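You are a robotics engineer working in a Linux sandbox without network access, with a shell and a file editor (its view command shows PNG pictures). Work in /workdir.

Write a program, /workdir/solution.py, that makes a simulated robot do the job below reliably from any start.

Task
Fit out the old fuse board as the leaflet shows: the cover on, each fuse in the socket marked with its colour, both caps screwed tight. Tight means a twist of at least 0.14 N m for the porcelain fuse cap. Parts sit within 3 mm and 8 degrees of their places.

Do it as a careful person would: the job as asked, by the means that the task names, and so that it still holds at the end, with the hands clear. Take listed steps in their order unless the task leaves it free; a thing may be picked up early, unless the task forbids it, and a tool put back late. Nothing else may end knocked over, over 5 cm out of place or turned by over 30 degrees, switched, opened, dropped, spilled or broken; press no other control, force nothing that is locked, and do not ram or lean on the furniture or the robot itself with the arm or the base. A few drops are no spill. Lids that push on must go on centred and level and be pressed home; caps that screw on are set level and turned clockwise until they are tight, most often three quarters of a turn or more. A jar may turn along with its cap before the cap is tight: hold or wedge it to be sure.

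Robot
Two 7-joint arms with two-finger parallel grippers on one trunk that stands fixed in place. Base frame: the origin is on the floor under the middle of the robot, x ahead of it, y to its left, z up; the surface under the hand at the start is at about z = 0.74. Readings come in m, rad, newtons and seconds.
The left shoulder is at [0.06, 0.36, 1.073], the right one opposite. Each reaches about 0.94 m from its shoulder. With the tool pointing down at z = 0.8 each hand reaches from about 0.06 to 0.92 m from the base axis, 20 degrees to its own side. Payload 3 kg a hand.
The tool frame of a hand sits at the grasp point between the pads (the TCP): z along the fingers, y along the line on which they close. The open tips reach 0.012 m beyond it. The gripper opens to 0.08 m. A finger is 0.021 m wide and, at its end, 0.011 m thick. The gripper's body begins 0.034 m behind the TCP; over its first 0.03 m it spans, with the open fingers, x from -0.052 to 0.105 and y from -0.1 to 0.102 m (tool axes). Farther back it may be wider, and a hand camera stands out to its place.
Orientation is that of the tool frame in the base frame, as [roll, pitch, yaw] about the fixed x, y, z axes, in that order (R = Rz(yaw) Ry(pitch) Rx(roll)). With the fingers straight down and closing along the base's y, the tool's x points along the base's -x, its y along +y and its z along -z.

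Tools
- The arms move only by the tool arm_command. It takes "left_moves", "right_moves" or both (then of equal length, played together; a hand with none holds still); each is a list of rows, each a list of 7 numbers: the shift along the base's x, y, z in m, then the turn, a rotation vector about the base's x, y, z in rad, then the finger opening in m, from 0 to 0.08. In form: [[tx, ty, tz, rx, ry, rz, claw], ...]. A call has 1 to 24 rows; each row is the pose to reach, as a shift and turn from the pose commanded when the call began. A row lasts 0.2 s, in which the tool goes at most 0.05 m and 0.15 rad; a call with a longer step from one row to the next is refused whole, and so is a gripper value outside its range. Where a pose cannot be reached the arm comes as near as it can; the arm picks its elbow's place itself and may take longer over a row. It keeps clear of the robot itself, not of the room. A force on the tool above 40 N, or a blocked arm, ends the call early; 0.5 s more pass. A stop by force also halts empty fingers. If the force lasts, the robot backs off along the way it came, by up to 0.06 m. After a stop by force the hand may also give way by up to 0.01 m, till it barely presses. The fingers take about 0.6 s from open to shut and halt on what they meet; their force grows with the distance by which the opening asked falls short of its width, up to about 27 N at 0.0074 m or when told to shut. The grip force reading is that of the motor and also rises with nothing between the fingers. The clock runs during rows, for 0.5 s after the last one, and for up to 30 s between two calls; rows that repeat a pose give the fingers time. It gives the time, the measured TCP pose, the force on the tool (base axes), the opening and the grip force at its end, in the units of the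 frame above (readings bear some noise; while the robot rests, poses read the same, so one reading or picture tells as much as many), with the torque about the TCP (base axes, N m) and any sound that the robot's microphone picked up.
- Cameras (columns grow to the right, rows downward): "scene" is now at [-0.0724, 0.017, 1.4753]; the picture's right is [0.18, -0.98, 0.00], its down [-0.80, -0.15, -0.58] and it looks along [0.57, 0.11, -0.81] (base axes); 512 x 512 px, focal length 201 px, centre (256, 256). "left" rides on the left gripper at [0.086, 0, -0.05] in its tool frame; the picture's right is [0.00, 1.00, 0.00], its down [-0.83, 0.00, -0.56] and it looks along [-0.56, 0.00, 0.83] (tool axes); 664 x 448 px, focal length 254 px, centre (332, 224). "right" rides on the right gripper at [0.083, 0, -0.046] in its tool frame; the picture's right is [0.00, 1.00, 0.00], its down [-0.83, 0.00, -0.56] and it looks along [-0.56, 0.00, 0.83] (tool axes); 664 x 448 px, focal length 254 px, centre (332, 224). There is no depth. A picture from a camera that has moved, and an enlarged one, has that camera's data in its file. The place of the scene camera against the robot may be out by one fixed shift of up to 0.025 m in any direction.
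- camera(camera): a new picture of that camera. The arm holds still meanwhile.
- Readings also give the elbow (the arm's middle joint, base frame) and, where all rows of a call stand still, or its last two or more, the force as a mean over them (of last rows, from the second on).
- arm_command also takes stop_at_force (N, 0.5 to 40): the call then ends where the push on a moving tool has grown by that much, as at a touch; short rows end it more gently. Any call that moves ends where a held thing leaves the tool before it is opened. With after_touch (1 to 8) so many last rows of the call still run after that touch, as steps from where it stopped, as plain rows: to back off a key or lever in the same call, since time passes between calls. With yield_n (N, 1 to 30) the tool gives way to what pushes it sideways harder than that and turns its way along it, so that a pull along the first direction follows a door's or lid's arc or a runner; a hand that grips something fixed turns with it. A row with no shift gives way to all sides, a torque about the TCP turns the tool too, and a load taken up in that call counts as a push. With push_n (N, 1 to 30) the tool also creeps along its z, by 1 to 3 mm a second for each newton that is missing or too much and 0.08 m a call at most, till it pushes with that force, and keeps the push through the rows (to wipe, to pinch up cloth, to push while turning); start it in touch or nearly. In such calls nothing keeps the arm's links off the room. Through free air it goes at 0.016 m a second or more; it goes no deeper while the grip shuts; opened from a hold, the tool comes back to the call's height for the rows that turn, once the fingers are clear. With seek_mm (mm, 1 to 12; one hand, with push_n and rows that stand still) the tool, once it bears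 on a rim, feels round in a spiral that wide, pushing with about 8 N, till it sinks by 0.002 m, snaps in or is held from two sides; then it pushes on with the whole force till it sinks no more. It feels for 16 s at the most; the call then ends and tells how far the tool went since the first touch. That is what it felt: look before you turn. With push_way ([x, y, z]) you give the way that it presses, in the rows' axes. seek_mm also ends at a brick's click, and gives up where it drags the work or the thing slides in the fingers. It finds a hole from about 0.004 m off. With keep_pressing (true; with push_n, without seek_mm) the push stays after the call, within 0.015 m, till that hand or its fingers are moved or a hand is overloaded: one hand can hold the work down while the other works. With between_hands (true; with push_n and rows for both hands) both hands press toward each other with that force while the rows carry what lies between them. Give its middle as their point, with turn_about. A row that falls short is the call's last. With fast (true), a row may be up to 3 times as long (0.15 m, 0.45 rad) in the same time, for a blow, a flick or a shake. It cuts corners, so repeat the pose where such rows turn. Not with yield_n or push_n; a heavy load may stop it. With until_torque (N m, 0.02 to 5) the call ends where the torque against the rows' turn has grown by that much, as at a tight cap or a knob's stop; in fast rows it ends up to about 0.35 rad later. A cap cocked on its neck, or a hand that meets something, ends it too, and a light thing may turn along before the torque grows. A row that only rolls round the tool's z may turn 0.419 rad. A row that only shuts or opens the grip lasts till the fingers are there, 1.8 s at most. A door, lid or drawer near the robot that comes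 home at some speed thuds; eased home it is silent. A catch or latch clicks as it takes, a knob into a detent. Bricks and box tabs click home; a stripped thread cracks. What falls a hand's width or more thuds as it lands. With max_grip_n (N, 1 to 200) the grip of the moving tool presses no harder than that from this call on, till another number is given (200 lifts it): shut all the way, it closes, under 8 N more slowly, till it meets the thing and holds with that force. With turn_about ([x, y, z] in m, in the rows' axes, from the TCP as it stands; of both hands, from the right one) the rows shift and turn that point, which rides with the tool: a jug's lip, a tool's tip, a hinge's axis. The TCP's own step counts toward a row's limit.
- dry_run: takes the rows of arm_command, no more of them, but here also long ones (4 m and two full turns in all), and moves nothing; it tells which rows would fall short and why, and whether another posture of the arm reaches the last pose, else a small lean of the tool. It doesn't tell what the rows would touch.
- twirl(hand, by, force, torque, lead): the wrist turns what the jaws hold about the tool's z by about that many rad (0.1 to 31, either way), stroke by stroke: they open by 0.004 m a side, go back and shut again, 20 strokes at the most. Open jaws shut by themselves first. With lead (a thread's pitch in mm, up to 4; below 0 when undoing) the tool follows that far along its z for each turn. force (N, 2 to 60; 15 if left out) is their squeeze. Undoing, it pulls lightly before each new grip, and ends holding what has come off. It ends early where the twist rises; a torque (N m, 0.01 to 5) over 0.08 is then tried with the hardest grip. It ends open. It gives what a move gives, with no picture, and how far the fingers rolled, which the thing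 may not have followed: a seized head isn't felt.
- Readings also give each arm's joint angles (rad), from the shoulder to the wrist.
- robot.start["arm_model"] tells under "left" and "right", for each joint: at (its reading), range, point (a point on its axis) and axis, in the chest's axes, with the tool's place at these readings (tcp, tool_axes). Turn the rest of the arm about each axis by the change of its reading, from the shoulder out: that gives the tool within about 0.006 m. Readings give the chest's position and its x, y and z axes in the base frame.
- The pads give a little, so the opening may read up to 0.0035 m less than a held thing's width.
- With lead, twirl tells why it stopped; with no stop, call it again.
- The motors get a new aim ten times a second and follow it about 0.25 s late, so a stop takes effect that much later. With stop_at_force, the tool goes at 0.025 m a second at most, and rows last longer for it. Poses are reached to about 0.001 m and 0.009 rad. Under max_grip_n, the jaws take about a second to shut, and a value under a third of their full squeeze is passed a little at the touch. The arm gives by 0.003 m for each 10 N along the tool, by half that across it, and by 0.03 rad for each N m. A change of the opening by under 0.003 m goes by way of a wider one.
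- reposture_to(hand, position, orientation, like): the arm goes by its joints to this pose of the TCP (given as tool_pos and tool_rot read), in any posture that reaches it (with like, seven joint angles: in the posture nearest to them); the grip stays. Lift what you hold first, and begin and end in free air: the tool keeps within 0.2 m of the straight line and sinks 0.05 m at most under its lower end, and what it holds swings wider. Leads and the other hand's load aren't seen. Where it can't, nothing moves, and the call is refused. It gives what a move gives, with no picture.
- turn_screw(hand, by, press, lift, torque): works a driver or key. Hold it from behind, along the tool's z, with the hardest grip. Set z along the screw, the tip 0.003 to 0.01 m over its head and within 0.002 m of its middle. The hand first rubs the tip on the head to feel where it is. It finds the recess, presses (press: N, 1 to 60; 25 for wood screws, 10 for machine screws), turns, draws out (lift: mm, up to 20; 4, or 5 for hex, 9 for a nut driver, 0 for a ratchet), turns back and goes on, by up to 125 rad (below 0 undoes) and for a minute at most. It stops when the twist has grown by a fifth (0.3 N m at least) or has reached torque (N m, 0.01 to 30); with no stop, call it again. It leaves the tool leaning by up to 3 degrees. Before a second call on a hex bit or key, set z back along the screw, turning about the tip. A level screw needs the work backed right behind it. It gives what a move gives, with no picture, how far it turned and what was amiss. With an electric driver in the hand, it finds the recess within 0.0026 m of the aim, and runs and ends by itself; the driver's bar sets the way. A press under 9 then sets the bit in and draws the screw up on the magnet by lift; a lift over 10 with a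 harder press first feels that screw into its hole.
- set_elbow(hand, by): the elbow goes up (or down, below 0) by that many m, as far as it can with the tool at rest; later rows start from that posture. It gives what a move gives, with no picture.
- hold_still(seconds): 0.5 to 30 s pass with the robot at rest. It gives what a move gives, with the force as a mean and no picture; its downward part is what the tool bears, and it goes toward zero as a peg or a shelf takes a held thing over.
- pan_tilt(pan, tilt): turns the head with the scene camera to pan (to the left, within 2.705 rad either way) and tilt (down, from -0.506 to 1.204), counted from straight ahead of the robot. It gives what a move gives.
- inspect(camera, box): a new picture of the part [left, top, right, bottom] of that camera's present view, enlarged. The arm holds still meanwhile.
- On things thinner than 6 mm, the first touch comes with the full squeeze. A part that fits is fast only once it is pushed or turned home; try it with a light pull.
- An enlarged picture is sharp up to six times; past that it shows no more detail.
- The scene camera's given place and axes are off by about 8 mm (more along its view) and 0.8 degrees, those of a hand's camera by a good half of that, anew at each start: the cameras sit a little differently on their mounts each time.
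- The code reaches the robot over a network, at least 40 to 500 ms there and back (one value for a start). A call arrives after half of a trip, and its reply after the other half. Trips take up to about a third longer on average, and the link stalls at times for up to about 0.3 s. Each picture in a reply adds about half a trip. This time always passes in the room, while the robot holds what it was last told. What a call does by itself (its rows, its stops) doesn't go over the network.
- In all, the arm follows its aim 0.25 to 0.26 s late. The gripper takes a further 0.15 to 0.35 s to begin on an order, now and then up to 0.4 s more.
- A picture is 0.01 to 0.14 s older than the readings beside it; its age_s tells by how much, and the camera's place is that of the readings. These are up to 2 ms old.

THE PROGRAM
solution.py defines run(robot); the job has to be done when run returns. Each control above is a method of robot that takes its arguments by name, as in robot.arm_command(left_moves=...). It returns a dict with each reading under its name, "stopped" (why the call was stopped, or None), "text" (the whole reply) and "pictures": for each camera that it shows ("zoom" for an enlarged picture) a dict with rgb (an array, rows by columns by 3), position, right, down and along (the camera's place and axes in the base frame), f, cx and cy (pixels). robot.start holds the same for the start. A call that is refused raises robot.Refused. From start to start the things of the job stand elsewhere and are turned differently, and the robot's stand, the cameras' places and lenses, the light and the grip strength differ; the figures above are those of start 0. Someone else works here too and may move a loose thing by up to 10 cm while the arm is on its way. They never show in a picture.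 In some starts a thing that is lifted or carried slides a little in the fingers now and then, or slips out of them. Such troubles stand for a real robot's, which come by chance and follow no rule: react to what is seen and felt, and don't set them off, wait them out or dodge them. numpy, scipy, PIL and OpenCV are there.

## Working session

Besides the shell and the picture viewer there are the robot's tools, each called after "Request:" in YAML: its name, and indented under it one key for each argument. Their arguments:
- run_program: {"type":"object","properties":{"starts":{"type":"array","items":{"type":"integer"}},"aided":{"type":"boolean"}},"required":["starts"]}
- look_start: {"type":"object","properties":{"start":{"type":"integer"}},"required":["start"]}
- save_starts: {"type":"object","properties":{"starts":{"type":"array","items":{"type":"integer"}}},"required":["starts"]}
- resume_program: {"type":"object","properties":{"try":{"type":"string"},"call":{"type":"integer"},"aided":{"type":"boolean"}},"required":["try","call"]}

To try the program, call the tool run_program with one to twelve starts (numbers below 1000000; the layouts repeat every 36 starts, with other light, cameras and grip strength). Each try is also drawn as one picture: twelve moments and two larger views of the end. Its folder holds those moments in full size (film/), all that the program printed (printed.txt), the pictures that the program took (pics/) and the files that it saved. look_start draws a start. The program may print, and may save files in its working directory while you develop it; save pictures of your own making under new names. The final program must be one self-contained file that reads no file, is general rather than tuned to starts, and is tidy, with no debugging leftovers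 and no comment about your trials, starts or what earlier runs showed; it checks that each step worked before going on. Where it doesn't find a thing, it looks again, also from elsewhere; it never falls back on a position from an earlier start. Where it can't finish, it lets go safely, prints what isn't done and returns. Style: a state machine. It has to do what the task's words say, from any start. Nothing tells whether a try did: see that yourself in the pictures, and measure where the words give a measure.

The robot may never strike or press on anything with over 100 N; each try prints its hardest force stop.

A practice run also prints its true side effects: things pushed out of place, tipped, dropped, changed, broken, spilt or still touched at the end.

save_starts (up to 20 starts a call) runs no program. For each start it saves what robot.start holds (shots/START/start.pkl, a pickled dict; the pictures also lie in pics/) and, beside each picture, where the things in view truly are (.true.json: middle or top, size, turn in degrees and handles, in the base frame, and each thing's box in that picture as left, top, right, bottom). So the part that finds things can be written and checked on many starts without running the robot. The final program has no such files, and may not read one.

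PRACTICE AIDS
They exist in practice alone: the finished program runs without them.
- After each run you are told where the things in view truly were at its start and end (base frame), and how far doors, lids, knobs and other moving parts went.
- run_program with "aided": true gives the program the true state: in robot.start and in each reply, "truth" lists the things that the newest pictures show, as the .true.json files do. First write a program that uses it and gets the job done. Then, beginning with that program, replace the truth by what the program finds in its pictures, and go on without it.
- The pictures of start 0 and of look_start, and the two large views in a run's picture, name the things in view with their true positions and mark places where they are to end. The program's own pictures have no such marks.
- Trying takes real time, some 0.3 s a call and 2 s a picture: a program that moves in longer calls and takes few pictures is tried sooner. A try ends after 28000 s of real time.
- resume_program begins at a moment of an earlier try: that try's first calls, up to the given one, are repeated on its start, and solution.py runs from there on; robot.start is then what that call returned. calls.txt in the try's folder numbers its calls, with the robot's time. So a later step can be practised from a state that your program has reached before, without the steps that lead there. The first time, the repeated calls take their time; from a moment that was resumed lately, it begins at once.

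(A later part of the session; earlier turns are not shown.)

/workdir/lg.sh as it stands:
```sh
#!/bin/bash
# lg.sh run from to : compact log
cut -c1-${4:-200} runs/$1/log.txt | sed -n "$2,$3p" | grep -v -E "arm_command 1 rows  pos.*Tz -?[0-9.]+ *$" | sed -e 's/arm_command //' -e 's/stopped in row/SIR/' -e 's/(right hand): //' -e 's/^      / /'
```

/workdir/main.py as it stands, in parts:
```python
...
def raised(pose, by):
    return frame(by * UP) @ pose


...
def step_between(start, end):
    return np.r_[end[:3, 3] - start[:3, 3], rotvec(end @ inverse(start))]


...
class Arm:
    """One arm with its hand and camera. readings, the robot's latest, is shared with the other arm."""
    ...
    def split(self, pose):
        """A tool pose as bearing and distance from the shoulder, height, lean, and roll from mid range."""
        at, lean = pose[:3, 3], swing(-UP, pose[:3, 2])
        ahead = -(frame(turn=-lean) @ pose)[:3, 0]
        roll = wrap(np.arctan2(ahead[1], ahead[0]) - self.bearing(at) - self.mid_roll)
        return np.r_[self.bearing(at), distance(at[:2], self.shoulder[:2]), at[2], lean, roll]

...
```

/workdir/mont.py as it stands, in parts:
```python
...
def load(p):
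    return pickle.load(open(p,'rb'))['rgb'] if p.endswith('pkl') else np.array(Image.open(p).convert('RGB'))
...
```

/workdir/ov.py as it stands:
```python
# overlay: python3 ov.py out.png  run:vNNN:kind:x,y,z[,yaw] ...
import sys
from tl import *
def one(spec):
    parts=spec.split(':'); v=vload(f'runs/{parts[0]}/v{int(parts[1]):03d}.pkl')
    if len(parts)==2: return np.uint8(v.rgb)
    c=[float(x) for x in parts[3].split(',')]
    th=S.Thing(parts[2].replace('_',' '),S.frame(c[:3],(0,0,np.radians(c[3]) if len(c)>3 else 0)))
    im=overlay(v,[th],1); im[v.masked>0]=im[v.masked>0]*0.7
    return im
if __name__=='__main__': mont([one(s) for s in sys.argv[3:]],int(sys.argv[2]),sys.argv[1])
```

```bash
cd /workdir && python3 ov.py /tmp/a.png 2 022_start34:17 022_start34:18 022_start34:19 022_start15:9:cover:0.91,-0.115,0.74,49 022_start15:8:cover:0.91,-0.115,0.74,49; grep -n -A8 "GRASP \[('cover" runs/022_start5/log.txt | cut -c1-200 | head -40; grep -n -A8 "GRASP \[('cover" runs/022_start20/log.txt | cut -c1-200 | head -40
```

```text
42:23.5 GRASP [('cover', None)]
43-      25.0 arm_command 1 rows  pos [0.8666, -0.3235, 0.8249] gap 0.0682 F [-0.2, -0.5, -0.2] Tz 0.05  
44-      27.8 arm_command 2 rows {'stop_at_force': 4} pos [0.8792, -0.3111, 0.7734] gap 0.0682 F [0.0, 0.1, -0.1] Tz 0.03  
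45-    v009 zoom
46-      fit[grasp] cover score 0.16 at [0.9144, -0.2825, 0.74] moved [-0.5 -0.3  0. ] tilt 0.0
47-  !! Setback('the cover is not between the fingers')
48-27.8 RECOVER [('cover', None)]
49-      28.7 arm_command 1 rows  pos [0.8791, -0.311, 0.7732] gap 0.0682 F [0.3, -0.3, -0.1] Tz 0.01  
50-      30.1 arm_command 4 rows  pos [0.8636, -0.323, 0.8333] gap 0.0682 F [1.0, 0.0, -0.1] Tz -0.01  
--
74:36.5 GRASP [('cover', None)]
75-      38.1 arm_command 1 rows  pos [0.8631, -0.327, 0.8258] gap 0.0681 F [0.0, 0.0, -0.5] Tz 0.02  
76-      41.0 arm_command 2 rows {'stop_at_force': 4} pos [0.8785, -0.3107, 0.777] gap 0.0681 F [-0.6, -0.2, -0.3] Tz 0.01  
77-    v012 zoom
78-      fit[grasp] cover score 0.17 at [0.9149, -0.283, 0.74] moved [-0.  -0.2  0. ] tilt 0.0
79-  !! Setback('the cover is not between the fingers')
80-41.0 RECOVER [('cover', None)]
81-      41.8 arm_command 1 rows  pos [0.8782, -0.3112, 0.7764] gap 0.0681 F [0.5, 0.8, -0.1] Tz 0.00  
82-      43.2 arm_command 4 rows  pos [0.8606, -0.3254, 0.8301] gap 0.0681 F [0.8, 0.3, -0.2] Tz 0.01  
--
105:49.8 GRASP [('cover', None)]
106-      51.4 arm_command 1 rows  pos [0.8669, -0.3218, 0.8255] gap 0.0681 F [1.1, 0.1, -0.3] Tz 0.00  
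107-      54.2 arm_command 2 rows {'stop_at_force': 4} pos [0.8796, -0.3129, 0.7735] gap 0.0681 F [-0.7, 0.1, 0.8] Tz 0.01  
108-    v015 zoom
109-      fit[grasp] cover score 0.29 at [0.9148, -0.2819, 0.74] moved [0.1 0.8 0. ] tilt 0.0
110-      55.7 arm_command 4 rows {'stop_at_force': 4} pos [0.8813, -0.3101, 0.7679] gap 0.0681 F [-0.4, -0.2, 0.2] Tz 0.01  
111-      57.4 arm_command 1 rows  pos [0.8813, -0.3101, 0.7678] gap 0.0536 F [0.2, -0.1, -0.6] Tz 0.03  
112-      58.5 arm_command 2 rows  pos [0.8714, -0.3108, 0.8249] gap 0.0536 F [-0.8, -0.4, 0.5] Tz 0.02  
113-58.5 CARRY [('cover', None)]
55:39.1 GRASP [('cover', None)]
56-      41.0 arm_command 1 rows  pos [0.8735, -0.1705, 0.8271] gap 0.0253 F [-0.2, -0.3, 0.1] Tz -0.02  
57-      44.0 arm_command 2 rows {'stop_at_force': 4} pos [0.8947, -0.1531, 0.7781] gap 0.0253 F [0.1, -0.5, -0.4] Tz -0.01  
58-    v011 zoom
59-      fit[grasp] cover score 0.22 at [0.932, -0.1957, 0.74] moved [ 0.1 -0.2  0. ] tilt 0.0
60-  !! Setback('the cover is not between the fingers')
61-44.0 RECOVER [('cover', None)]
62-      45.9 arm_command 1 rows  pos [0.8947, -0.1532, 0.7781] gap 0.0401 F [0.1, 0.0, 0.2] Tz -0.01  
63-      47.4 arm_command 4 rows  pos [0.8725, -0.1711, 0.8312] gap 0.0401 F [1.1, -0.8, -0.4] Tz 0.03  
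--
86:56.1 GRASP [('cover', None)]
87-      58.4 arm_command 1 rows  pos [0.8747, -0.1691, 0.8273] gap 0.0248 F [0.3, 0.6, 0.6] Tz -0.01  
88-      61.4 arm_command 2 rows {'stop_at_force': 4} pos [0.8946, -0.1538, 0.7785] gap 0.0248 F [-0.2, 0.1, 0.1] Tz -0.01  
89-    v014 zoom
90-      fit[grasp] cover score 0.22 at [0.9324, -0.1955, 0.74] moved [ 0.3 -0.2  0. ] tilt 0.0
91-  !! Setback('the cover is not between the fingers')
92-61.4 RECOVER [('cover', None)]
93-      64.0 arm_command 1 rows  pos [0.8947, -0.1539, 0.7772] gap 0.0399 F [-0.2, -0.1, 0.2] Tz 0.02  
94-      65.5 arm_command 4 rows  pos [0.8735, -0.1711, 0.8296] gap 0.0399 F [-0.3, 0.1, 0.2] Tz 0.00  
--
116:73.7 GRASP [('cover', None)]
117-      75.8 arm_command 1 rows  pos [0.8751, -0.1704, 0.828] gap 0.0246 F [0.4, -0.7, 0.7] Tz 0.01  
118-      78.8 arm_command 2 rows {'stop_at_force': 4} pos [0.8949, -0.1528, 0.7789] gap 0.0246 F [0.0, 0.3, 0.6] Tz -0.01  
119-    v017 zoom
120-      fit[grasp] cover score 0.28 at [0.9324, -0.1953, 0.74] moved [0.6 0.4 0. ] tilt 0.0
121-      81.0 arm_command 4 rows {'stop_at_force': 4} pos [0.897, -0.1508, 0.7744] gap 0.0246 F [0.5, -0.7, -0.2] Tz -0.03  
122-      82.4 arm_command 1 rows  pos [0.8969, -0.1508, 0.7741] gap 0.0095 F [0.3, -0.2, 0.5] Tz -0.03  
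123-      83.5 arm_command 2 rows  pos [0.8867, -0.1534, 0.8337] gap 0.0094 F [0.5, -0.3, -0.4] Tz 0.01  
124-83.5 CARRY [('cover', None)]
--
183:99.2 GRASP [('cover', None)]
184-      101.2 arm_command 1 rows  pos [0.82, -0.2993, 0.8259] gap 0.0680 F [0.4, 0.9, 0.0] Tz 0.03  
185-      104.2 arm_command 2 rows {'stop_at_force': 4} pos [0.8193, -0.2979, 0.7696] gap 0.0680 F [0.2, 0.3, -0.2] Tz 0.01  
186-    v020 zoom
187-      fit[grasp] cover score 0.34 at [0.8197, -0.299, 0.74] moved [ 0.  -0.1  0. ] tilt 0.0
188-      106.1 arm_command 3 rows {'stop_at_force': 4} pos [0.8195, -0.3002, 0.7666] gap 0.0680 F [-0.9, -0.7, 0.3] Tz 0.02  
189-      108.0 arm_command 1 rows  pos [0.8202, -0.2996, 0.767] gap 0.0536 F [0.3, -0.2, -0.3] Tz -0.01  
190-      109.4 arm_command 2 rows  pos [0.8204, -0.2995, 0.8267] gap 0.0534 F [0.4, 0.2, -0.8] Tz 0.01  
191-109.4 CARRY [('cover', None)]
```

View /tmp/a.png

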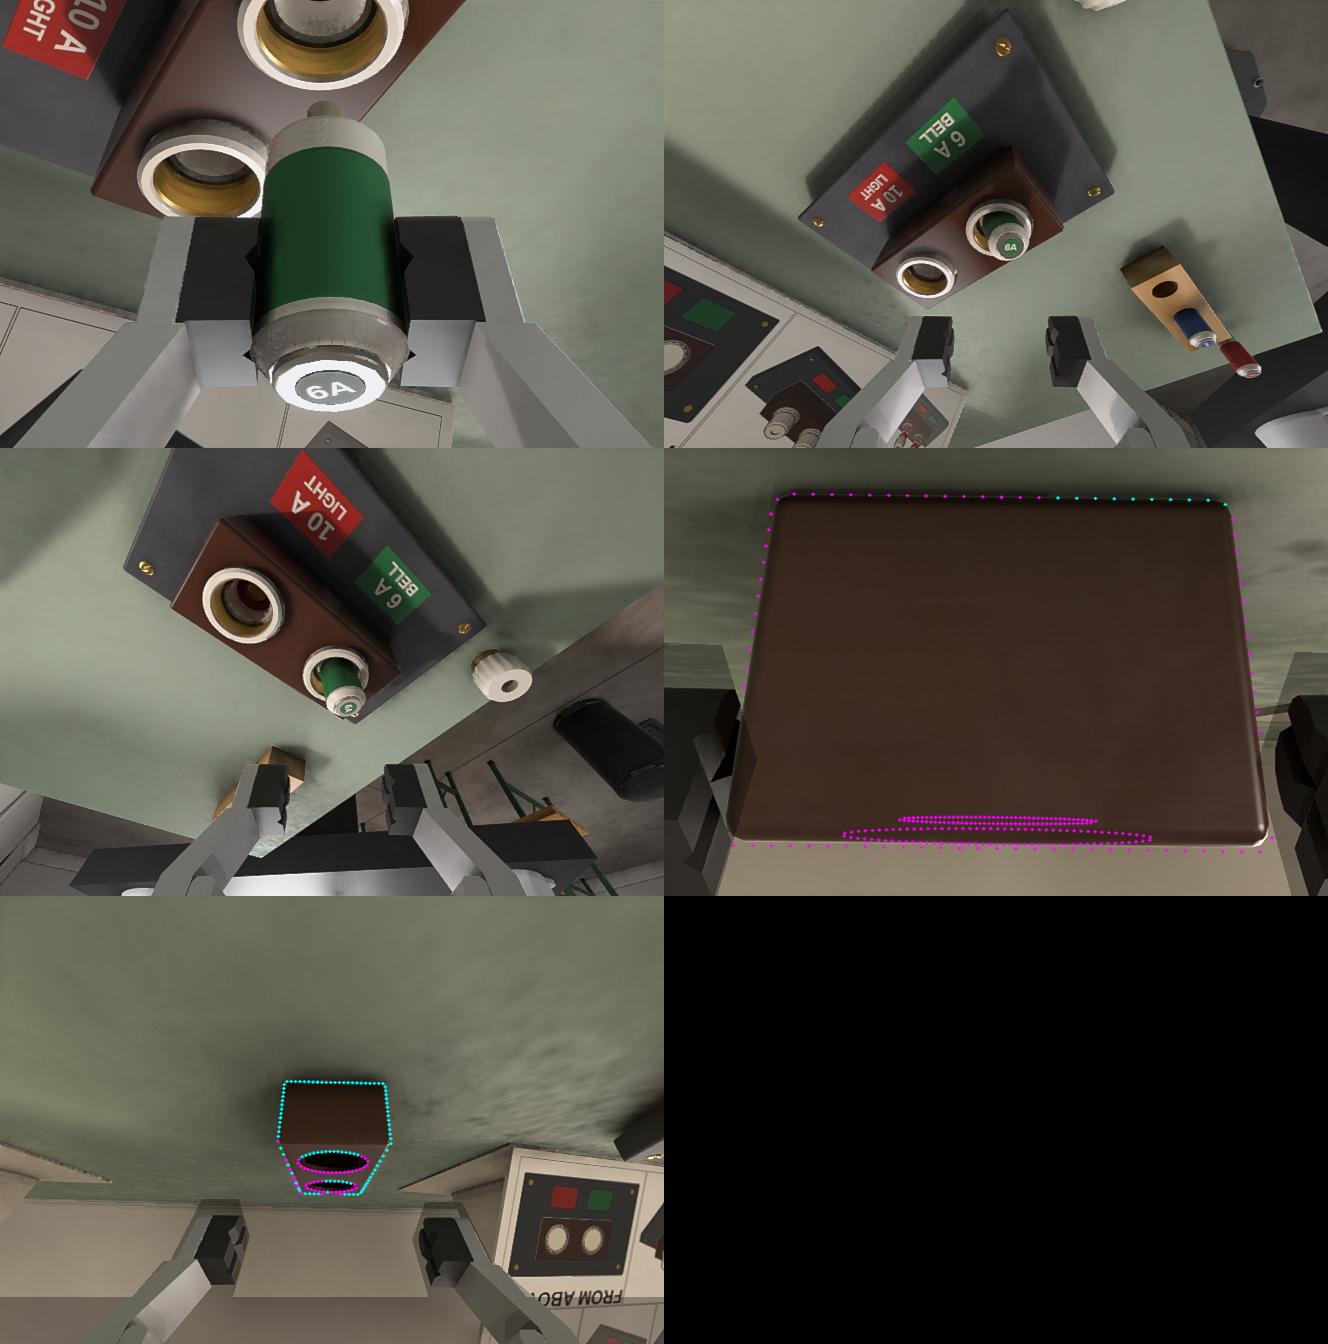

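```bash
cd /workdir && ls runs/022_start0 | grep -v pkl; python3 -c "
import pickle,numpy as np
s=pickle.load(open('shots/0/start.pkl','rb'))
for k in ('left','right'):
    print(k, s['arm_model'][k]['range'], s['arm_model'][k]['at'])
"; grep -n -E "^[0-9]|!!" runs/022_start10/log.txt | head -24 | cut -c1-150; ./lg.sh 022_start10 44 90 220
```

```text
calls.txt
film
film.png
log.txt
pics
printed.txt
solution.py
left [[-2.86234, 2.86234], [-1.72788, 1.72788], [-2.86234, 2.86234], [0.10472, 3.03687], [-2.86234, 2.86234], [-0.57596, 3.12414], [-3.64774, 2.07694]] [0.10804, -0.14399, 0.08779, 2.44346, 0.01693, 0.8416, 0.18378]
right [[-2.86234, 2.86234], [-1.72788, 1.72788], [-2.86234, 2.86234], [0.10472, 3.03687], [-2.86234, 2.86234], [-0.57596, 3.12414], [-3.64774, 2.07694]] [0.27402, -0.04381, 0.08447, 2.18428, 0.00436, 1.00095, 0.35605]
1:0.0 FIND_BOARD [('cover', None)]
3:4.3 SURVEY [('cover', None)]
24:22.8 CHOOSE [('cover', None)]
26:22.8 APPROACH [('cover', None)]
30:  !! Setback('the cover is not where it was seen')
31:26.2 RECOVER [('cover', None)]
39:33.6 CHOOSE [('cover', None)]
41:33.6 APPROACH [('cover', None)]
47:38.4 GRASP [('cover', None)]
55:48.0 CARRY [('cover', None)]
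56:  !! Setback('the cover is not in the fingers')
57:48.0 RECOVER [('cover', None)]
65:55.9 CHOOSE [('cover', None)]
67:55.9 APPROACH [('cover', None)]
73:59.4 GRASP [('cover', None)]
81:67.9 CARRY [('cover', None)]
92:70.7 INSERT [('cover', None)]
109:92.6 CHECK [('cover', None)]
120:100.5 NEXT_STEP [('cover', None)]
121:100.5 CHOOSE [('green fuse', 'green')]
123:100.5 APPROACH [('green fuse', 'green')]
129:104.6 GRASP [('green fuse', 'green')]
137:114.1 CARRY [('green fuse', 'green')]
148:116.4 INSERT [('green fuse', 'green')]
 fit[follow_board] board score 0.85 at [0.4427, -0.6324, 0.74] moved [-0.2  0.5  0. ] tilt 0.0
 fit[approach] cover score 0.55 at [0.2846, -0.645, 0.74] moved [0.2 0.9 0. ] tilt 0.0
   loose: [('cap', [0.42, -0.27], 1.0), ('stand', [0.33, -0.205], 1.0), ('red fuse', [0.246, -0.345], 0.91), ('green fuse', [0.336, -0.394], 0.88), ('cap', [0.437, -0.484], 0.85), ('cover', [0.285, -0.645], 0.55)]
38.4 GRASP [('cover', None)]
 42.8 2 rows {'stop_at_force': 4} pos [0.2847, -0.644, 0.7694] gap 0.0679 F [0.8, -0.2, -0.1] Tz 0.02  
    v011 zoom
 fit[grasp] cover score 0.48 at [0.2845, -0.6451, 0.74] moved [-0.1 -0.1  0. ] tilt 0.0
 44.2 3 rows {'stop_at_force': 4} pos [0.2846, -0.6456, 0.7659] gap 0.0679 F [-0.6, -0.4, -0.7] Tz -0.01  
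 48.0 2 rows  pos [0.2837, -0.647, 0.8271] gap 0.0000 F [-0.7, 0.1, 0.3] Tz -0.02 SIR 2 the held thing left the tool; the commanded pose is now the 
48.0 CARRY [('cover', None)]
  !! Setback('the cover is not in the fingers')
48.0 RECOVER [('cover', None)]
 50.8 4 rows  pos [0.2844, -0.6459, 0.8872] gap 0.0402 F [1.1, -0.3, -0.4] Tz -0.03  
 52.3 4 rows  pos [0.2828, -0.6459, 1.0502] gap 0.0402 F [0.8, -1.0, 0.0] Tz -0.02  
 55.9 15 rows  pos [0.2329, -0.5818, 1.0488] gap 0.0798 F [-0.1, -0.5, -0.8] Tz -0.01  
    v012 whole
 fit[follow_board] board score 0.99 at [0.443, -0.6326, 0.74] moved [ 0.3 -0.2  0. ] tilt 0.0
   loose: [('stand', [0.33, -0.205], 1.0), ('cap', [0.439, -0.481], 1.0), ('cover', [0.28, -0.648], 0.98), ('cap', [0.419, -0.27], 0.97), ('red fuse', [0.246, -0.344], 0.91), ('green fuse', [0.335, -0.394], 0.9)]
55.9 CHOOSE [('cover', None)]
   plan: cost 0.73 right pick [-0.919  0.362  0.766 -0.     0.     0.    -1.813] gripcost 0.20 spot None
55.9 APPROACH [('cover', None)]
 59.4 8 rows  pos [0.2817, -0.6473, 0.8266] gap 0.0679 F [-0.2, -0.4, 0.0] Tz 0.00  
    v013 whole
 fit[follow_board] board score 0.97 at [0.4422, -0.6328, 0.74] moved [-0.8 -0.2  0. ] tilt 0.0
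 fit[approach] cover score 0.70 at [0.2794, -0.6482, 0.74] moved [-0.1 -0.5  0. ] tilt 0.0
   loose: [('stand', [0.33, -0.205], 1.0), ('cap', [0.439, -0.481], 1.0), ('cap', [0.419, -0.27], 0.97), ('red fuse', [0.246, -0.344], 0.91), ('green fuse', [0.335, -0.394], 0.9), ('cover', [0.279, -0.648], 0.7)]
59.4 GRASP [('cover', None)]
 63.7 2 rows {'stop_at_force': 4} pos [0.2775, -0.6481, 0.7687] gap 0.0679 F [-0.2, 0.0, 0.2] Tz -0.03  
    v014 zoom
 fit[grasp] cover score 0.39 at [0.2796, -0.6482, 0.74] moved [ 0.1 -0.1  0. ] tilt 0.0
 65.2 3 rows {'stop_at_force': 4} pos [0.2791, -0.6493, 0.768] gap 0.0679 F [-0.2, 0.7, -0.5] Tz 0.00  
 67.9 2 rows  pos [0.2792, -0.6502, 0.8271] gap 0.0536 F [-0.3, -0.5, -0.6] Tz 0.01  
67.9 CARRY [('cover', None)]
 70.7 6 rows  pos [0.4582, -0.6333, 0.855] gap 0.0536 F [0.1, -0.5, -0.5] Tz -0.01  
    v015 whole
 fit[follow_board] board score 0.99 at [0.4425, -0.6334, 0.74] moved [ 0.3 -0.6  0. ] tilt 0.0
    v016 zoom
 fit[measure_hold] cover score 0.61 at [0.4577, -0.6332, 0.8224] moved [-0.4 -1.1 -4.6] tilt 0.2
 fit[measure_hold] cover score 0.61 at [0.4577, -0.6332, 0.8224] moved [-0.4 -1.1 -0.6] tilt 0.2
 fit[measure_hold] cover score 0.35 at [0.4576, -0.6344, 0.8201] moved [-0.5 -2.2  1.1] tilt 2.5
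 fit[measure_hold] cover score 0.14 at [0.4581, -0.6359, 0.8166] moved [-0.1 -3.8  1.6] tilt 4.8
 fit[measure_hold] cover score 0.09 at [0.4578, -0.6335, 0.8112] moved [-0.4 -1.3  0.2] tilt 0.9
```

```bash
cd /workdir && cp main.py solution.py && cat >> solution.py <<'EOF'


def run(robot):
    np.set_printoptions(precision=3, suppress=True, linewidth=200)
    r = robot.arm_command(left_moves=[[0,0,0,0,0,0,0.044]])
    print(r["text"])
    print(r["left_joint angles"], r["left_elbow"], r["left_tool_rot"])
    for k in range(6):
        r = robot.arm_command(left_moves=[[0,0,0,0,0,0.12,0.044]])
        print(r["left_joint angles"], r["left_elbow"], r["left_tool_rot"], [l for l in r["text"].split("\n") if "short" in l])
    for k in range(6):
        r = robot.arm_command(left_moves=[[0,0,0,0,0,-0.14*i,0.044] for i in range(1,5)])
        print(r["left_joint angles"], r["left_elbow"], r["left_tool_rot"], [l for l in r["text"].split("\n") if "short" in l])
EOF
```

```text
(no output)
```

Request:
resume_program:
  try: "022_start0"
  call: 221

```text
start 0: the program ran to its end; ended at 360 s after 13 calls; force stops 0; side effects: none; picture: runs/023_start0/film.png
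truly, at the start (base frame, m): slate fuse board middle [0.603, -0.035, 0.771], turned 59.0 degrees; two-hole fuse cover middle [0.843, -0.325, 0.758], turned 37.0 degrees; red bottle fuse middle [0.588, 0.13, 0.765], turned 88.0 degrees; green bottle fuse middle [0.695, -0.154, 0.765], turned 7.0 degrees; porcelain fuse cap middle [0.659, 0.245, 0.756], turned -138.0 degrees; porcelain fuse cap middle [0.741, -0.119, 0.756], turned -88.0 degrees; blue bottle fuse middle [0.449, 0.088, 0.771], turned 135.0 degrees; wooden fuse stand middle [0.449, 0.088, 0.753], turned -45.0 degrees
truly, at the end (base frame, m): slate fuse board middle [0.603, -0.034, 0.771], turned 59.0 degrees; two-hole fuse cover middle [0.588, -0.026, 0.779], turned 59.0 degrees; red bottle fuse middle [0.605, 0.001, 0.794], turned 42.0 degrees; green bottle fuse middle [0.573, -0.053, 0.794], turned 21.0 degrees; porcelain fuse cap middle [0.605, 0.001, 0.817], turned -155.0 degrees; porcelain fuse cap middle [0.573, -0.052, 0.809], turned 133.0 degrees; blue bottle fuse middle [0.449, 0.088, 0.771], turned 135.0 degrees; wooden fuse stand middle [0.449, 0.088, 0.753], turned -45.0 degrees; fuse board leaflet middle [0.926, 0.12, 0.873], turned -48.0 degrees
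.124]
right_ft_force: [1.0, 0.2, -0.1]
right_mean force: [0.2, -0.05, -0.11]
right_ft_torque: [0.0, -0.03, 0.0]
right_opening: 0.0439
right_gripper_force: 0.1
right_joint angles: [-0.853, -1.025, 0.009, 2.796, 0.01, 1.361, -0.869]
right_elbow: [-0.089, -0.1901, 1.3055]
left joints allow a turn about the tool's z of: [6.283, 0.0]
chest position: [0.0, -0.0, 1.0732]
chest axes: [[1.0, 0.0, 0.0], [0.0, 1.0, 0.0], [0.0, 0.0, 1.0]]
head pan, tilt: [0.185, 0.953]
[1.429, 0.897, -1.023, 1.744, 0.887, 1.042, 2.073] [0.1698, 0.0979, 1.2356] [3.137, 0.003, -1.143]
[1.571, 1.201, -1.318, 1.716, 1.227, 1.292, 2.073] [0.1405, 0.0598, 1.168] [3.134, 0.002, -1.021] []
[1.611, 1.456, -1.511, 1.703, 1.464, 1.503, 2.068] [0.1283, 0.0425, 1.1056] [3.136, 0.001, -0.988] ['left hand out of reach, approached as far as the arm can: row 1 (row 1: joint 7 at its end (1 is at the shoulder); short by 0.0 m and 0.087 rad)']
[1.613, 1.609, -1.625, 1.705, 1.602, 1.635, 2.073] [0.1276, 0.0432, 1.0647] [3.136, 0.002, -0.978] ['left hand out of reach, approached as far as the arm can: row 1 (row 1: joint 7 at its end (1 is at the shoulder); short by 0.002 m and 0.122 rad)']
[1.613, 1.607, -1.625, 1.705, 1.602, 1.635, 2.073] [0.1263, 0.0422, 1.0691] [3.134, 0.002, -0.979] ['left hand out of reach, approached as far as the arm can: row 1 (row 1: joint 7 at its end (1 is at the shoulder); short by 0.0 m and 0.122 rad)']
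[1.613, 1.607, -1.625, 1.705, 1.602, 1.635, 2.073] [0.1263, 0.0422, 1.0691] [3.136, 0.002, -0.979] ['left hand out of reach, approached as far as the arm can: row 1 (row 1: joint 7 at its end (1 is at the shoulder); short by 0.0 m and 0.122 rad)']
[1.613, 1.607, -1.625, 1.705, 1.602, 1.635, 2.073] [0.1263, 0.0422, 1.0691] [3.136, 0.002, -0.979] ['left hand out of reach, approached as far as the arm can: row 1 (row 1: joint 7 at its end (1 is at the shoulder); short by 0.001 m and 0.122 rad)']
[1.611, 1.445, -1.504, 1.7, 1.45, 1.494, 1.515] [0.1316, 0.0435, 1.1077] [3.137, 0.004, -1.546] []
[1.613, 1.414, -1.48, 1.707, 1.424, 1.464, 0.958] [0.1304, 0.0443, 1.1144] [3.136, 0.0, -2.105] []
[1.613, 1.396, -1.47, 1.707, 1.408, 1.45, 0.401] [0.1287, 0.0462, 1.1185] [3.138, -0.002, -2.665] []
[1.613, 1.365, -1.443, 1.716, 1.381, 1.415, -0.154] [0.1294, 0.0474, 1.1274] [3.138, 0.002, 3.061] []
[1.611, 1.34, -1.426, 1.717, 1.36, 1.396, -0.712] [0.1278, 0.046, 1.1336] [3.14, 0.0, 2.501] []
[1.607, 1.319, -1.41, 1.719, 1.342, 1.377, -1.269] [0.1304, 0.0469, 1.1381] [3.14, 0.0, 1.94] []
```

```bash
cd /workdir && python3 -c "
import pickle,numpy as np
s=pickle.load(open('shots/0/start.pkl','rb'))
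for k in ('left','right'):
    print(k, np.round(s['arm_model'][k]['axis'],2).tolist(), np.round(s['arm_model'][k]['tool_axes'],2).tolist())
"; grep -n -E "^(5[0-9]|6[0-9]) " runs/022_start34/calls.txt | head -30
cp main.py solution.py && cat >> solution.py <<'EOF'


def run(robot):
    np.set_printoptions(precision=1, suppress=True, linewidth=200)
    readings = dict(robot.start)
    class R:
        pass
    arm = Arm.__new__(Arm)
    arm.robot, arm.side, arm.readings, arm.opening = robot, "right", readings, 0.0
    top = raised(arm.pose, 0.03)
    def up():
        s = step_between(arm.pose, top)
        arm.rows([s * 0.5, s])
    for name, gain, dz, n, force in (("open", 0, 0.004, 8, 1), ("half", 0.5, 0.004, 8, 1), ("full", 1, 0.004, 8, 1), ("third", 0.3, 0.004, 8, 1), ("half 8mm", 0.5, 0.008, 4, 1), ("half noforce", 0.5, 0.004, 8, 0), ("half 3rows hold", 0.5, 0.004, 8, 2)):
        up()
        print(name)
        for k in range(n):
            miss = step_between(arm.pose, raised(top, -dz * k))
            step = gain * miss + (0, 0, -dz, 0, 0, 0)
            rows = list(np.linspace(0 * step, step, int(dz / 0.0015) + 2)[1:])
            if force == 2:
                rows += [step] * 3
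            arm.rows(rows, **(dict(stop_at_force=4) if force else {}))
            print("  ", step_between(raised(top, -dz * (k + 1)), arm.pose) * 1000, end="")
        print()
EOF
```

```text
left [[0.0, 0.0, -1.0], [0.11, 0.99, 0.0], [0.14, -0.02, -0.99], [0.19, 0.98, 0.01], [-0.73, 0.14, 0.67], [0.18, 0.98, 0.0], [0.0, 0.0, 1.0]] [[-1.0, 0.0, 0.0], [0.0, 1.0, 0.0], [0.0, 0.0, -1.0]]
right [[0.0, 0.0, 1.0], [-0.27, 0.96, 0.0], [-0.04, -0.01, 1.0], [-0.35, 0.94, -0.0], [0.79, 0.29, -0.54], [-0.35, 0.94, -0.0], [0.0, 0.0, -1.0]] [[-1.0, 0.0, -0.0], [0.0, 1.0, 0.0], [0.0, 0.0, -1.0]]
50:50 73.0 s arm_command
51:51 73.2 s inspect
52:52 74.6 s arm_command
53:53 75.9 s arm_command
54:54 77.0 s arm_command
55:55 81.1 s arm_command
56:56 81.3 s camera
57:57 81.6 s inspect
58:58 83.2 s arm_command
59:59 84.4 s arm_command
60:60 86.2 s arm_command
61:61 87.3 s arm_command
62:62 89.0 s arm_command
63:63 90.3 s arm_command
64:64 91.8 s arm_command
65:65 93.2 s arm_command
66:66 94.8 s arm_command
67:67 96.1 s arm_command
68:68 97.6 s arm_command
69:69 99.1 s arm_command
```

Request:
resume_program:
  try: "022_start34"
  call: 57
  aided: true

```text
start 34: the program ran to its end; ended at 163 s after 59 calls; force stops 0; side effects: fuse green is still touched; picture: runs/024_start34/film.png
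truly, at the start (base frame, m): slate fuse board middle [0.672, -0.093, 0.771], turned 40.0 degrees; two-hole fuse cover middle [0.817, -0.286, 0.758], turned 55.0 degrees; red bottle fuse middle [0.363, 0.081, 0.765], turned 7.0 degrees; green bottle fuse middle [0.556, 0.003, 0.765], turned -68.0 degrees; porcelain fuse cap middle [0.593, -0.225, 0.756], turned 24.0 degrees; porcelain fuse cap middle [0.91, -0.151, 0.756], turned 16.0 degrees; blue bottle fuse middle [0.449, 0.018, 0.771], turned 135.0 degrees; wooden fuse stand middle [0.449, 0.018, 0.753], turned -45.0 degrees; fuse board leaflet middle [0.879, 0.147, 0.873], turned -48.0 degrees
truly, at the end (base frame, m): slate fuse board middle [0.672, -0.093, 0.771], turned 40.0 degrees; two-hole fuse cover middle [0.661, -0.081, 0.779], turned 40.0 degrees; red bottle fuse middle [0.363, 0.081, 0.765], turned 7.0 degrees; green bottle fuse middle [0.638, -0.099, 0.849], turned -177.0 degrees; porcelain fuse cap middle [0.593, -0.225, 0.756], turned 24.0 degrees; porcelain fuse cap middle [0.91, -0.151, 0.756], turned 16.0 degrees; blue bottle fuse middle [0.449, 0.018, 0.771], turned 135.0 degrees; wooden fuse stand middle [0.449, 0.018, 0.753], turned -45.0 degrees; fuse board leaflet middle [0.879, 0.147, 0.873], turned -48.0 degrees
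open
   [ 0.8 -1.1  1.4 -0.  -0.   0. ]   [ 0.9 -0.1  0.1 -0.  -0.   0. ]   [-0.1  0.   1.6 -0.  -0.   0. ]   [-0.1  0.   0.4 -0.  -0.   0. ]   [ 1.   0.   0.2 -0.  -0.   0. ]   [ 0.   0.3  0.1 -0.  -0.   0. ]   [ 0.  -0.9  0.4 -0.  -0.   0. ]   [ 0.1  0.3 -0.8 -0.  -0.   0. ]
half
   [-0.1 -0.6  0.1 -0.  -0.   0. ]   [-1.  -0.3 -0.4 -0.  -0.   0. ]   [-1.  -0.7  0.2 -0.  -0.   0. ]   [ 0.5  1.2  0.5 -0.  -0.   0. ]   [-0.5  0.6  0.4 -0.  -0.   0. ]   [ 0.6 -0.5  0.1 -0.  -0.   0. ]   [ 0.1 -0.2 -0.1 -0.  -0.   0. ]   [-0.1 -0.3 -0.1 -0.  -0.   0. ]
full
   [ 0.8 -1.1 -0.2 -0.  -0.   0. ]   [-0.2 -0.2  0.4 -0.  -0.   0. ]   [-0.9 -0.4 -0.7 -0.  -0.   0. ]   [-0.2 -0.7  0.3 -1.9  0.7 -0. ]   [-0.9  0.3  0.  -0.  -0.   0. ]   [ 0.9 -0.1 -0.5 -0.  -0.   0. ]   [ 0.1  0.4  0.2 -0.  -0.   0. ]   [ 0.2  0.5  0.3 -0.  -0.   0. ]
third
   [-0.8  0.6 -0.2  1.2 -2.7 -1. ]   [-0.2 -0.1 -0.9  1.2 -2.7 -1. ]   [ 0.8 -0.6  0.2  0.2 -2.4 -0. ]   [ 0.  -0.4  1.1  0.2 -2.4 -0. ]   [ 0.  -0.1 -0.1  0.2 -2.4 -0. ]   [-1.4  0.1  0.6  0.2 -2.4 -0. ]   [ 0.   0.8  0.1  0.2 -2.4 -0. ]   [ 0.8 -0.7  0.   0.2 -2.4 -0. ]
half 8mm
   [-0.1 -0.9 -0.7  2.   5.7 -1. ]   [-0.7  0.6 -1.   1.2 -2.7 -1. ]   [-0.6 -0.6 -0.6  1.2 -2.7 -1. ]   [-0.3 -0.1 -1.2  1.2 -2.7 -1. ]
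half noforce
   [ 0.6 -0.9  1.2 -6.8  7.7  1. ]   [-0.3  0.   0.5  0.2 -2.4 -1. ]   [ 0.8 -0.1  0.1  1.2 -2.7 -0. ]   [-1.9  0.4 -0.9  1.2 -2.7 -0. ]   [ 0.5 -0.1  0.7  1.2 -2.7 -0. ]   [ 0.2  0.2 -0.5  2.   5.7  0. ]   [ 0.4  0.3 -0.5  2.   5.7  0. ]   [ 0.2  0.3 -0.4 -3.8  1.3  0. ]
half 3rows hold
   [-1.5  0.8  0.5  4.7 -1.7 -1. ]   [ 0.5 -0.4  0.5  4.7 -1.7 -1. ]   [ 0.5 -0.3  0.  -4.5 -0.7 -2. ]   [-0.1  0.5 -0.4 -4.5 -0.7 -2. ]   [ 0.   0.1 -0.2 -4.5 -0.7 -2. ]   [ 0.4 -0.7  0.4  4.3 -2.8  7. ]   [-0.5 -0.6 -0.4  5.6 -2.2  1. ]   [-0.1 -0.1 -0.2 -4.5 -0.7  0. ]
```

```bash
cd /workdir && python3 -c "
import pickle,numpy as np,glob
from scipy.spatial.transform import Rotation as R
np.set_printoptions(precision=2,suppress=True,linewidth=200)
for run in ('022_start34','022_start7'):
  base=None
  for f in sorted(glob.glob('runs/%s/v*.pkl'%run))[:22]:
    v=pickle.load(open(f,'rb')); m=np.linalg.inv(v['tool'])@v['given']
    if base is None: base=m
    d=np.linalg.inv(base)@m
    print(f[-8:], m[:3,3]*1000, R.from_matrix(d[:3,:3]).as_rotvec()*1000)
"
```

```text
v000.pkl [ 86.03  -0.85 -49.27] [0. 0. 0.]
v001.pkl [ 85.8   -0.96 -49.42] [0.28 0.33 0.25]
v002.pkl [ 86.2   -0.36 -49.65] [-1.57 -1.71  2.76]
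v003.pkl [ 86.12  -0.17 -49.63] [-1.05 -2.77  3.02]
v004.pkl [ 86.64   0.32 -49.34] [ 1.06 -3.81  2.29]
v005.pkl [ 86.32   0.57 -49.58] [ 1.17 -4.88  2.03]
v006.pkl [ 86.43   0.63 -49.77] [-1.46 -2.9   0.09]
v007.pkl [ 86.36  -0.65 -50.06] [-0.81  1.61 -1.35]
v008.pkl [ 87.59  -0.86 -49.14] [ 0.38 -2.71  1.45]
v009.pkl [ 86.43  -0.06 -49.37] [-0.15 -1.17  0.79]
v010.pkl [ 85.83   0.2  -50.17] [-0.22  2.52  0.37]
v011.pkl [ 85.88  -0.02 -49.97] [-0.13  2.18  0.5 ]
v012.pkl [ 86.57   0.3  -49.79] [-1.42 -2.41  4.01]
v013.pkl [ 86.64   0.88 -49.46] [-1.38 -2.99  3.71]
v014.pkl [ 85.51   1.02 -50.08] [-0.44 -2.8   0.86]
v015.pkl [ 86.1    0.28 -50.1 ] [ 1.06 -1.6  -0.11]
v016.pkl [ 86.6    0.04 -49.99] [-1.77 -0.04 -0.34]
v017.pkl [ 86.47  -0.03 -50.09] [-1.71  0.46 -0.89]
v018.pkl [ 86.27   0.28 -50.  ] [-0.77 -2.11  3.05]
v019.pkl [ 86.35   0.37 -49.73] [ 0.6  -3.46  2.69]
v020.pkl [ 85.91  -0.32 -49.68] [-3.37 -1.8   4.62]
v021.pkl [ 86.48  -0.06 -49.2 ] [-2.58  0.58  0.58]
v000.pkl [ 86.64   0.17 -50.09] [ 0. -0.  0.]
v001.pkl [ 86.69  -0.11 -50.  ] [0.67 0.5  0.17]
v002.pkl [ 85.89   0.27 -50.07] [ 1.77 -4.51  3.07]
v003.pkl [ 85.82   0.46 -50.05] [ 2.25 -5.42  3.39]
v004.pkl [ 86.7   -0.08 -49.32] [-2.76 -0.09  2.18]
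v005.pkl [ 86.56   0.15 -49.3 ] [-2.54 -1.    2.76]
v006.pkl [ 85.7    0.09 -49.63] [-1.32 -1.08  3.04]
v007.pkl [ 86.39  -0.06 -49.51] [0.4  1.26 2.34]
v008.pkl [ 85.47   0.25 -49.76] [-1.09 -0.6   3.  ]
v009.pkl [ 85.95  -0.31 -49.73] [-2.67 -0.74  1.69]
v010.pkl [ 85.72   0.21 -49.66] [-1.19 -0.4   0.93]
v011.pkl [ 85.7    0.11 -49.76] [-1.04 -0.33  0.48]
v012.pkl [ 85.85   0.31 -50.27] [-0.7  -0.98  3.1 ]
v013.pkl [ 86.41  -0.07 -50.  ] [-2.1  -1.73  3.66]
v014.pkl [ 85.7   -0.14 -49.73] [-2.51  1.95  0.1 ]
v015.pkl [ 85.8    0.13 -49.84] [-1.13 -1.1   2.73]
v016.pkl [ 87.33   0.78 -49.7 ] [-0.42 -6.41 10.  ]
v017.pkl [ 87.2    0.96 -49.7 ] [-0.32 -5.66  9.23]
v018.pkl [ 86.02   0.27 -49.86] [-3.21 -0.72  2.95]
v019.pkl [ 85.9   -0.   -49.77] [-1.7  -0.89  1.59]
v020.pkl [ 85.57  -0.36 -50.04] [-0.79  2.23  2.45]
v021.pkl [ 86.16  -0.01 -49.97] [-2.71 -0.42  1.41]
```

```bash
cd /workdir && cp main.py solution.py && cat >> solution.py <<'EOF'


def run(robot):
    import pickle
    np.set_printoptions(precision=1, suppress=True, linewidth=200)
    readings = dict(robot.start)
    arm = Arm.__new__(Arm)
    arm.robot, arm.side, arm.readings, arm.opening = robot, "right", readings, 0.0
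    arm.mount = np.zeros(6)
    arm.rows([(0, 0, 0.02, 0, 0, 0)])
    top = arm.pose
    out = []
    z = 0
    for dz in [-0.004] * 6 + [0.004] * 6 + [-0.001] * 6 + [-0.004] * 3:
        step = np.array((0, 0, dz, 0, 0, 0)); z += dz
        arm.rows(list(np.linspace(0 * step, step, int(abs(dz) / 0.0015) + 2)[1:]), stop_at_force=4)
        pic = robot.camera(camera="right")
        arm.readings.update(pic)
        out.append(dict(cmd=raised(top, z), tool=arm.pose, pic=pic["pictures"]["right"], q=arm.readings["right_joint angles"], truth=pic.get("truth")))
    pickle.dump(out, open("steps.pkl", "wb"))
EOF
```

```text
(no output)
```

Request:
resume_program:
  try: "022_start34"
  call: 57
  aided: true

```text
start 34: the program ran to its end; ended at 113 s after 43 calls; force stops 0; side effects: fuse green is still touched; picture: runs/025_start34/film.png
truly, at the start (base frame, m): slate fuse board middle [0.672, -0.093, 0.771], turned 40.0 degrees; two-hole fuse cover middle [0.817, -0.286, 0.758], turned 55.0 degrees; red bottle fuse middle [0.363, 0.081, 0.765], turned 7.0 degrees; green bottle fuse middle [0.556, 0.003, 0.765], turned -68.0 degrees; porcelain fuse cap middle [0.593, -0.225, 0.756], turned 24.0 degrees; porcelain fuse cap middle [0.91, -0.151, 0.756], turned 16.0 degrees; blue bottle fuse middle [0.449, 0.018, 0.771], turned 135.0 degrees; wooden fuse stand middle [0.449, 0.018, 0.753], turned -45.0 degrees; fuse board leaflet middle [0.879, 0.147, 0.873], turned -48.0 degrees
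truly, at the end (base frame, m): slate fuse board middle [0.672, -0.093, 0.771], turned 40.0 degrees; two-hole fuse cover middle [0.661, -0.081, 0.779], turned 40.0 degrees; red bottle fuse middle [0.363, 0.081, 0.765], turned 7.0 degrees; green bottle fuse middle [0.638, -0.1, 0.854], turned -177.0 degrees; porcelain fuse cap middle [0.593, -0.225, 0.756], turned 24.0 degrees; porcelain fuse cap middle [0.91, -0.151, 0.756], turned 16.0 degrees; blue bottle fuse middle [0.449, 0.018, 0.771], turned 135.0 degrees; wooden fuse stand middle [0.449, 0.018, 0.753], turned -45.0 degrees; fuse board leaflet middle [0.879, 0.147, 0.873], turned -48.0 degrees
```

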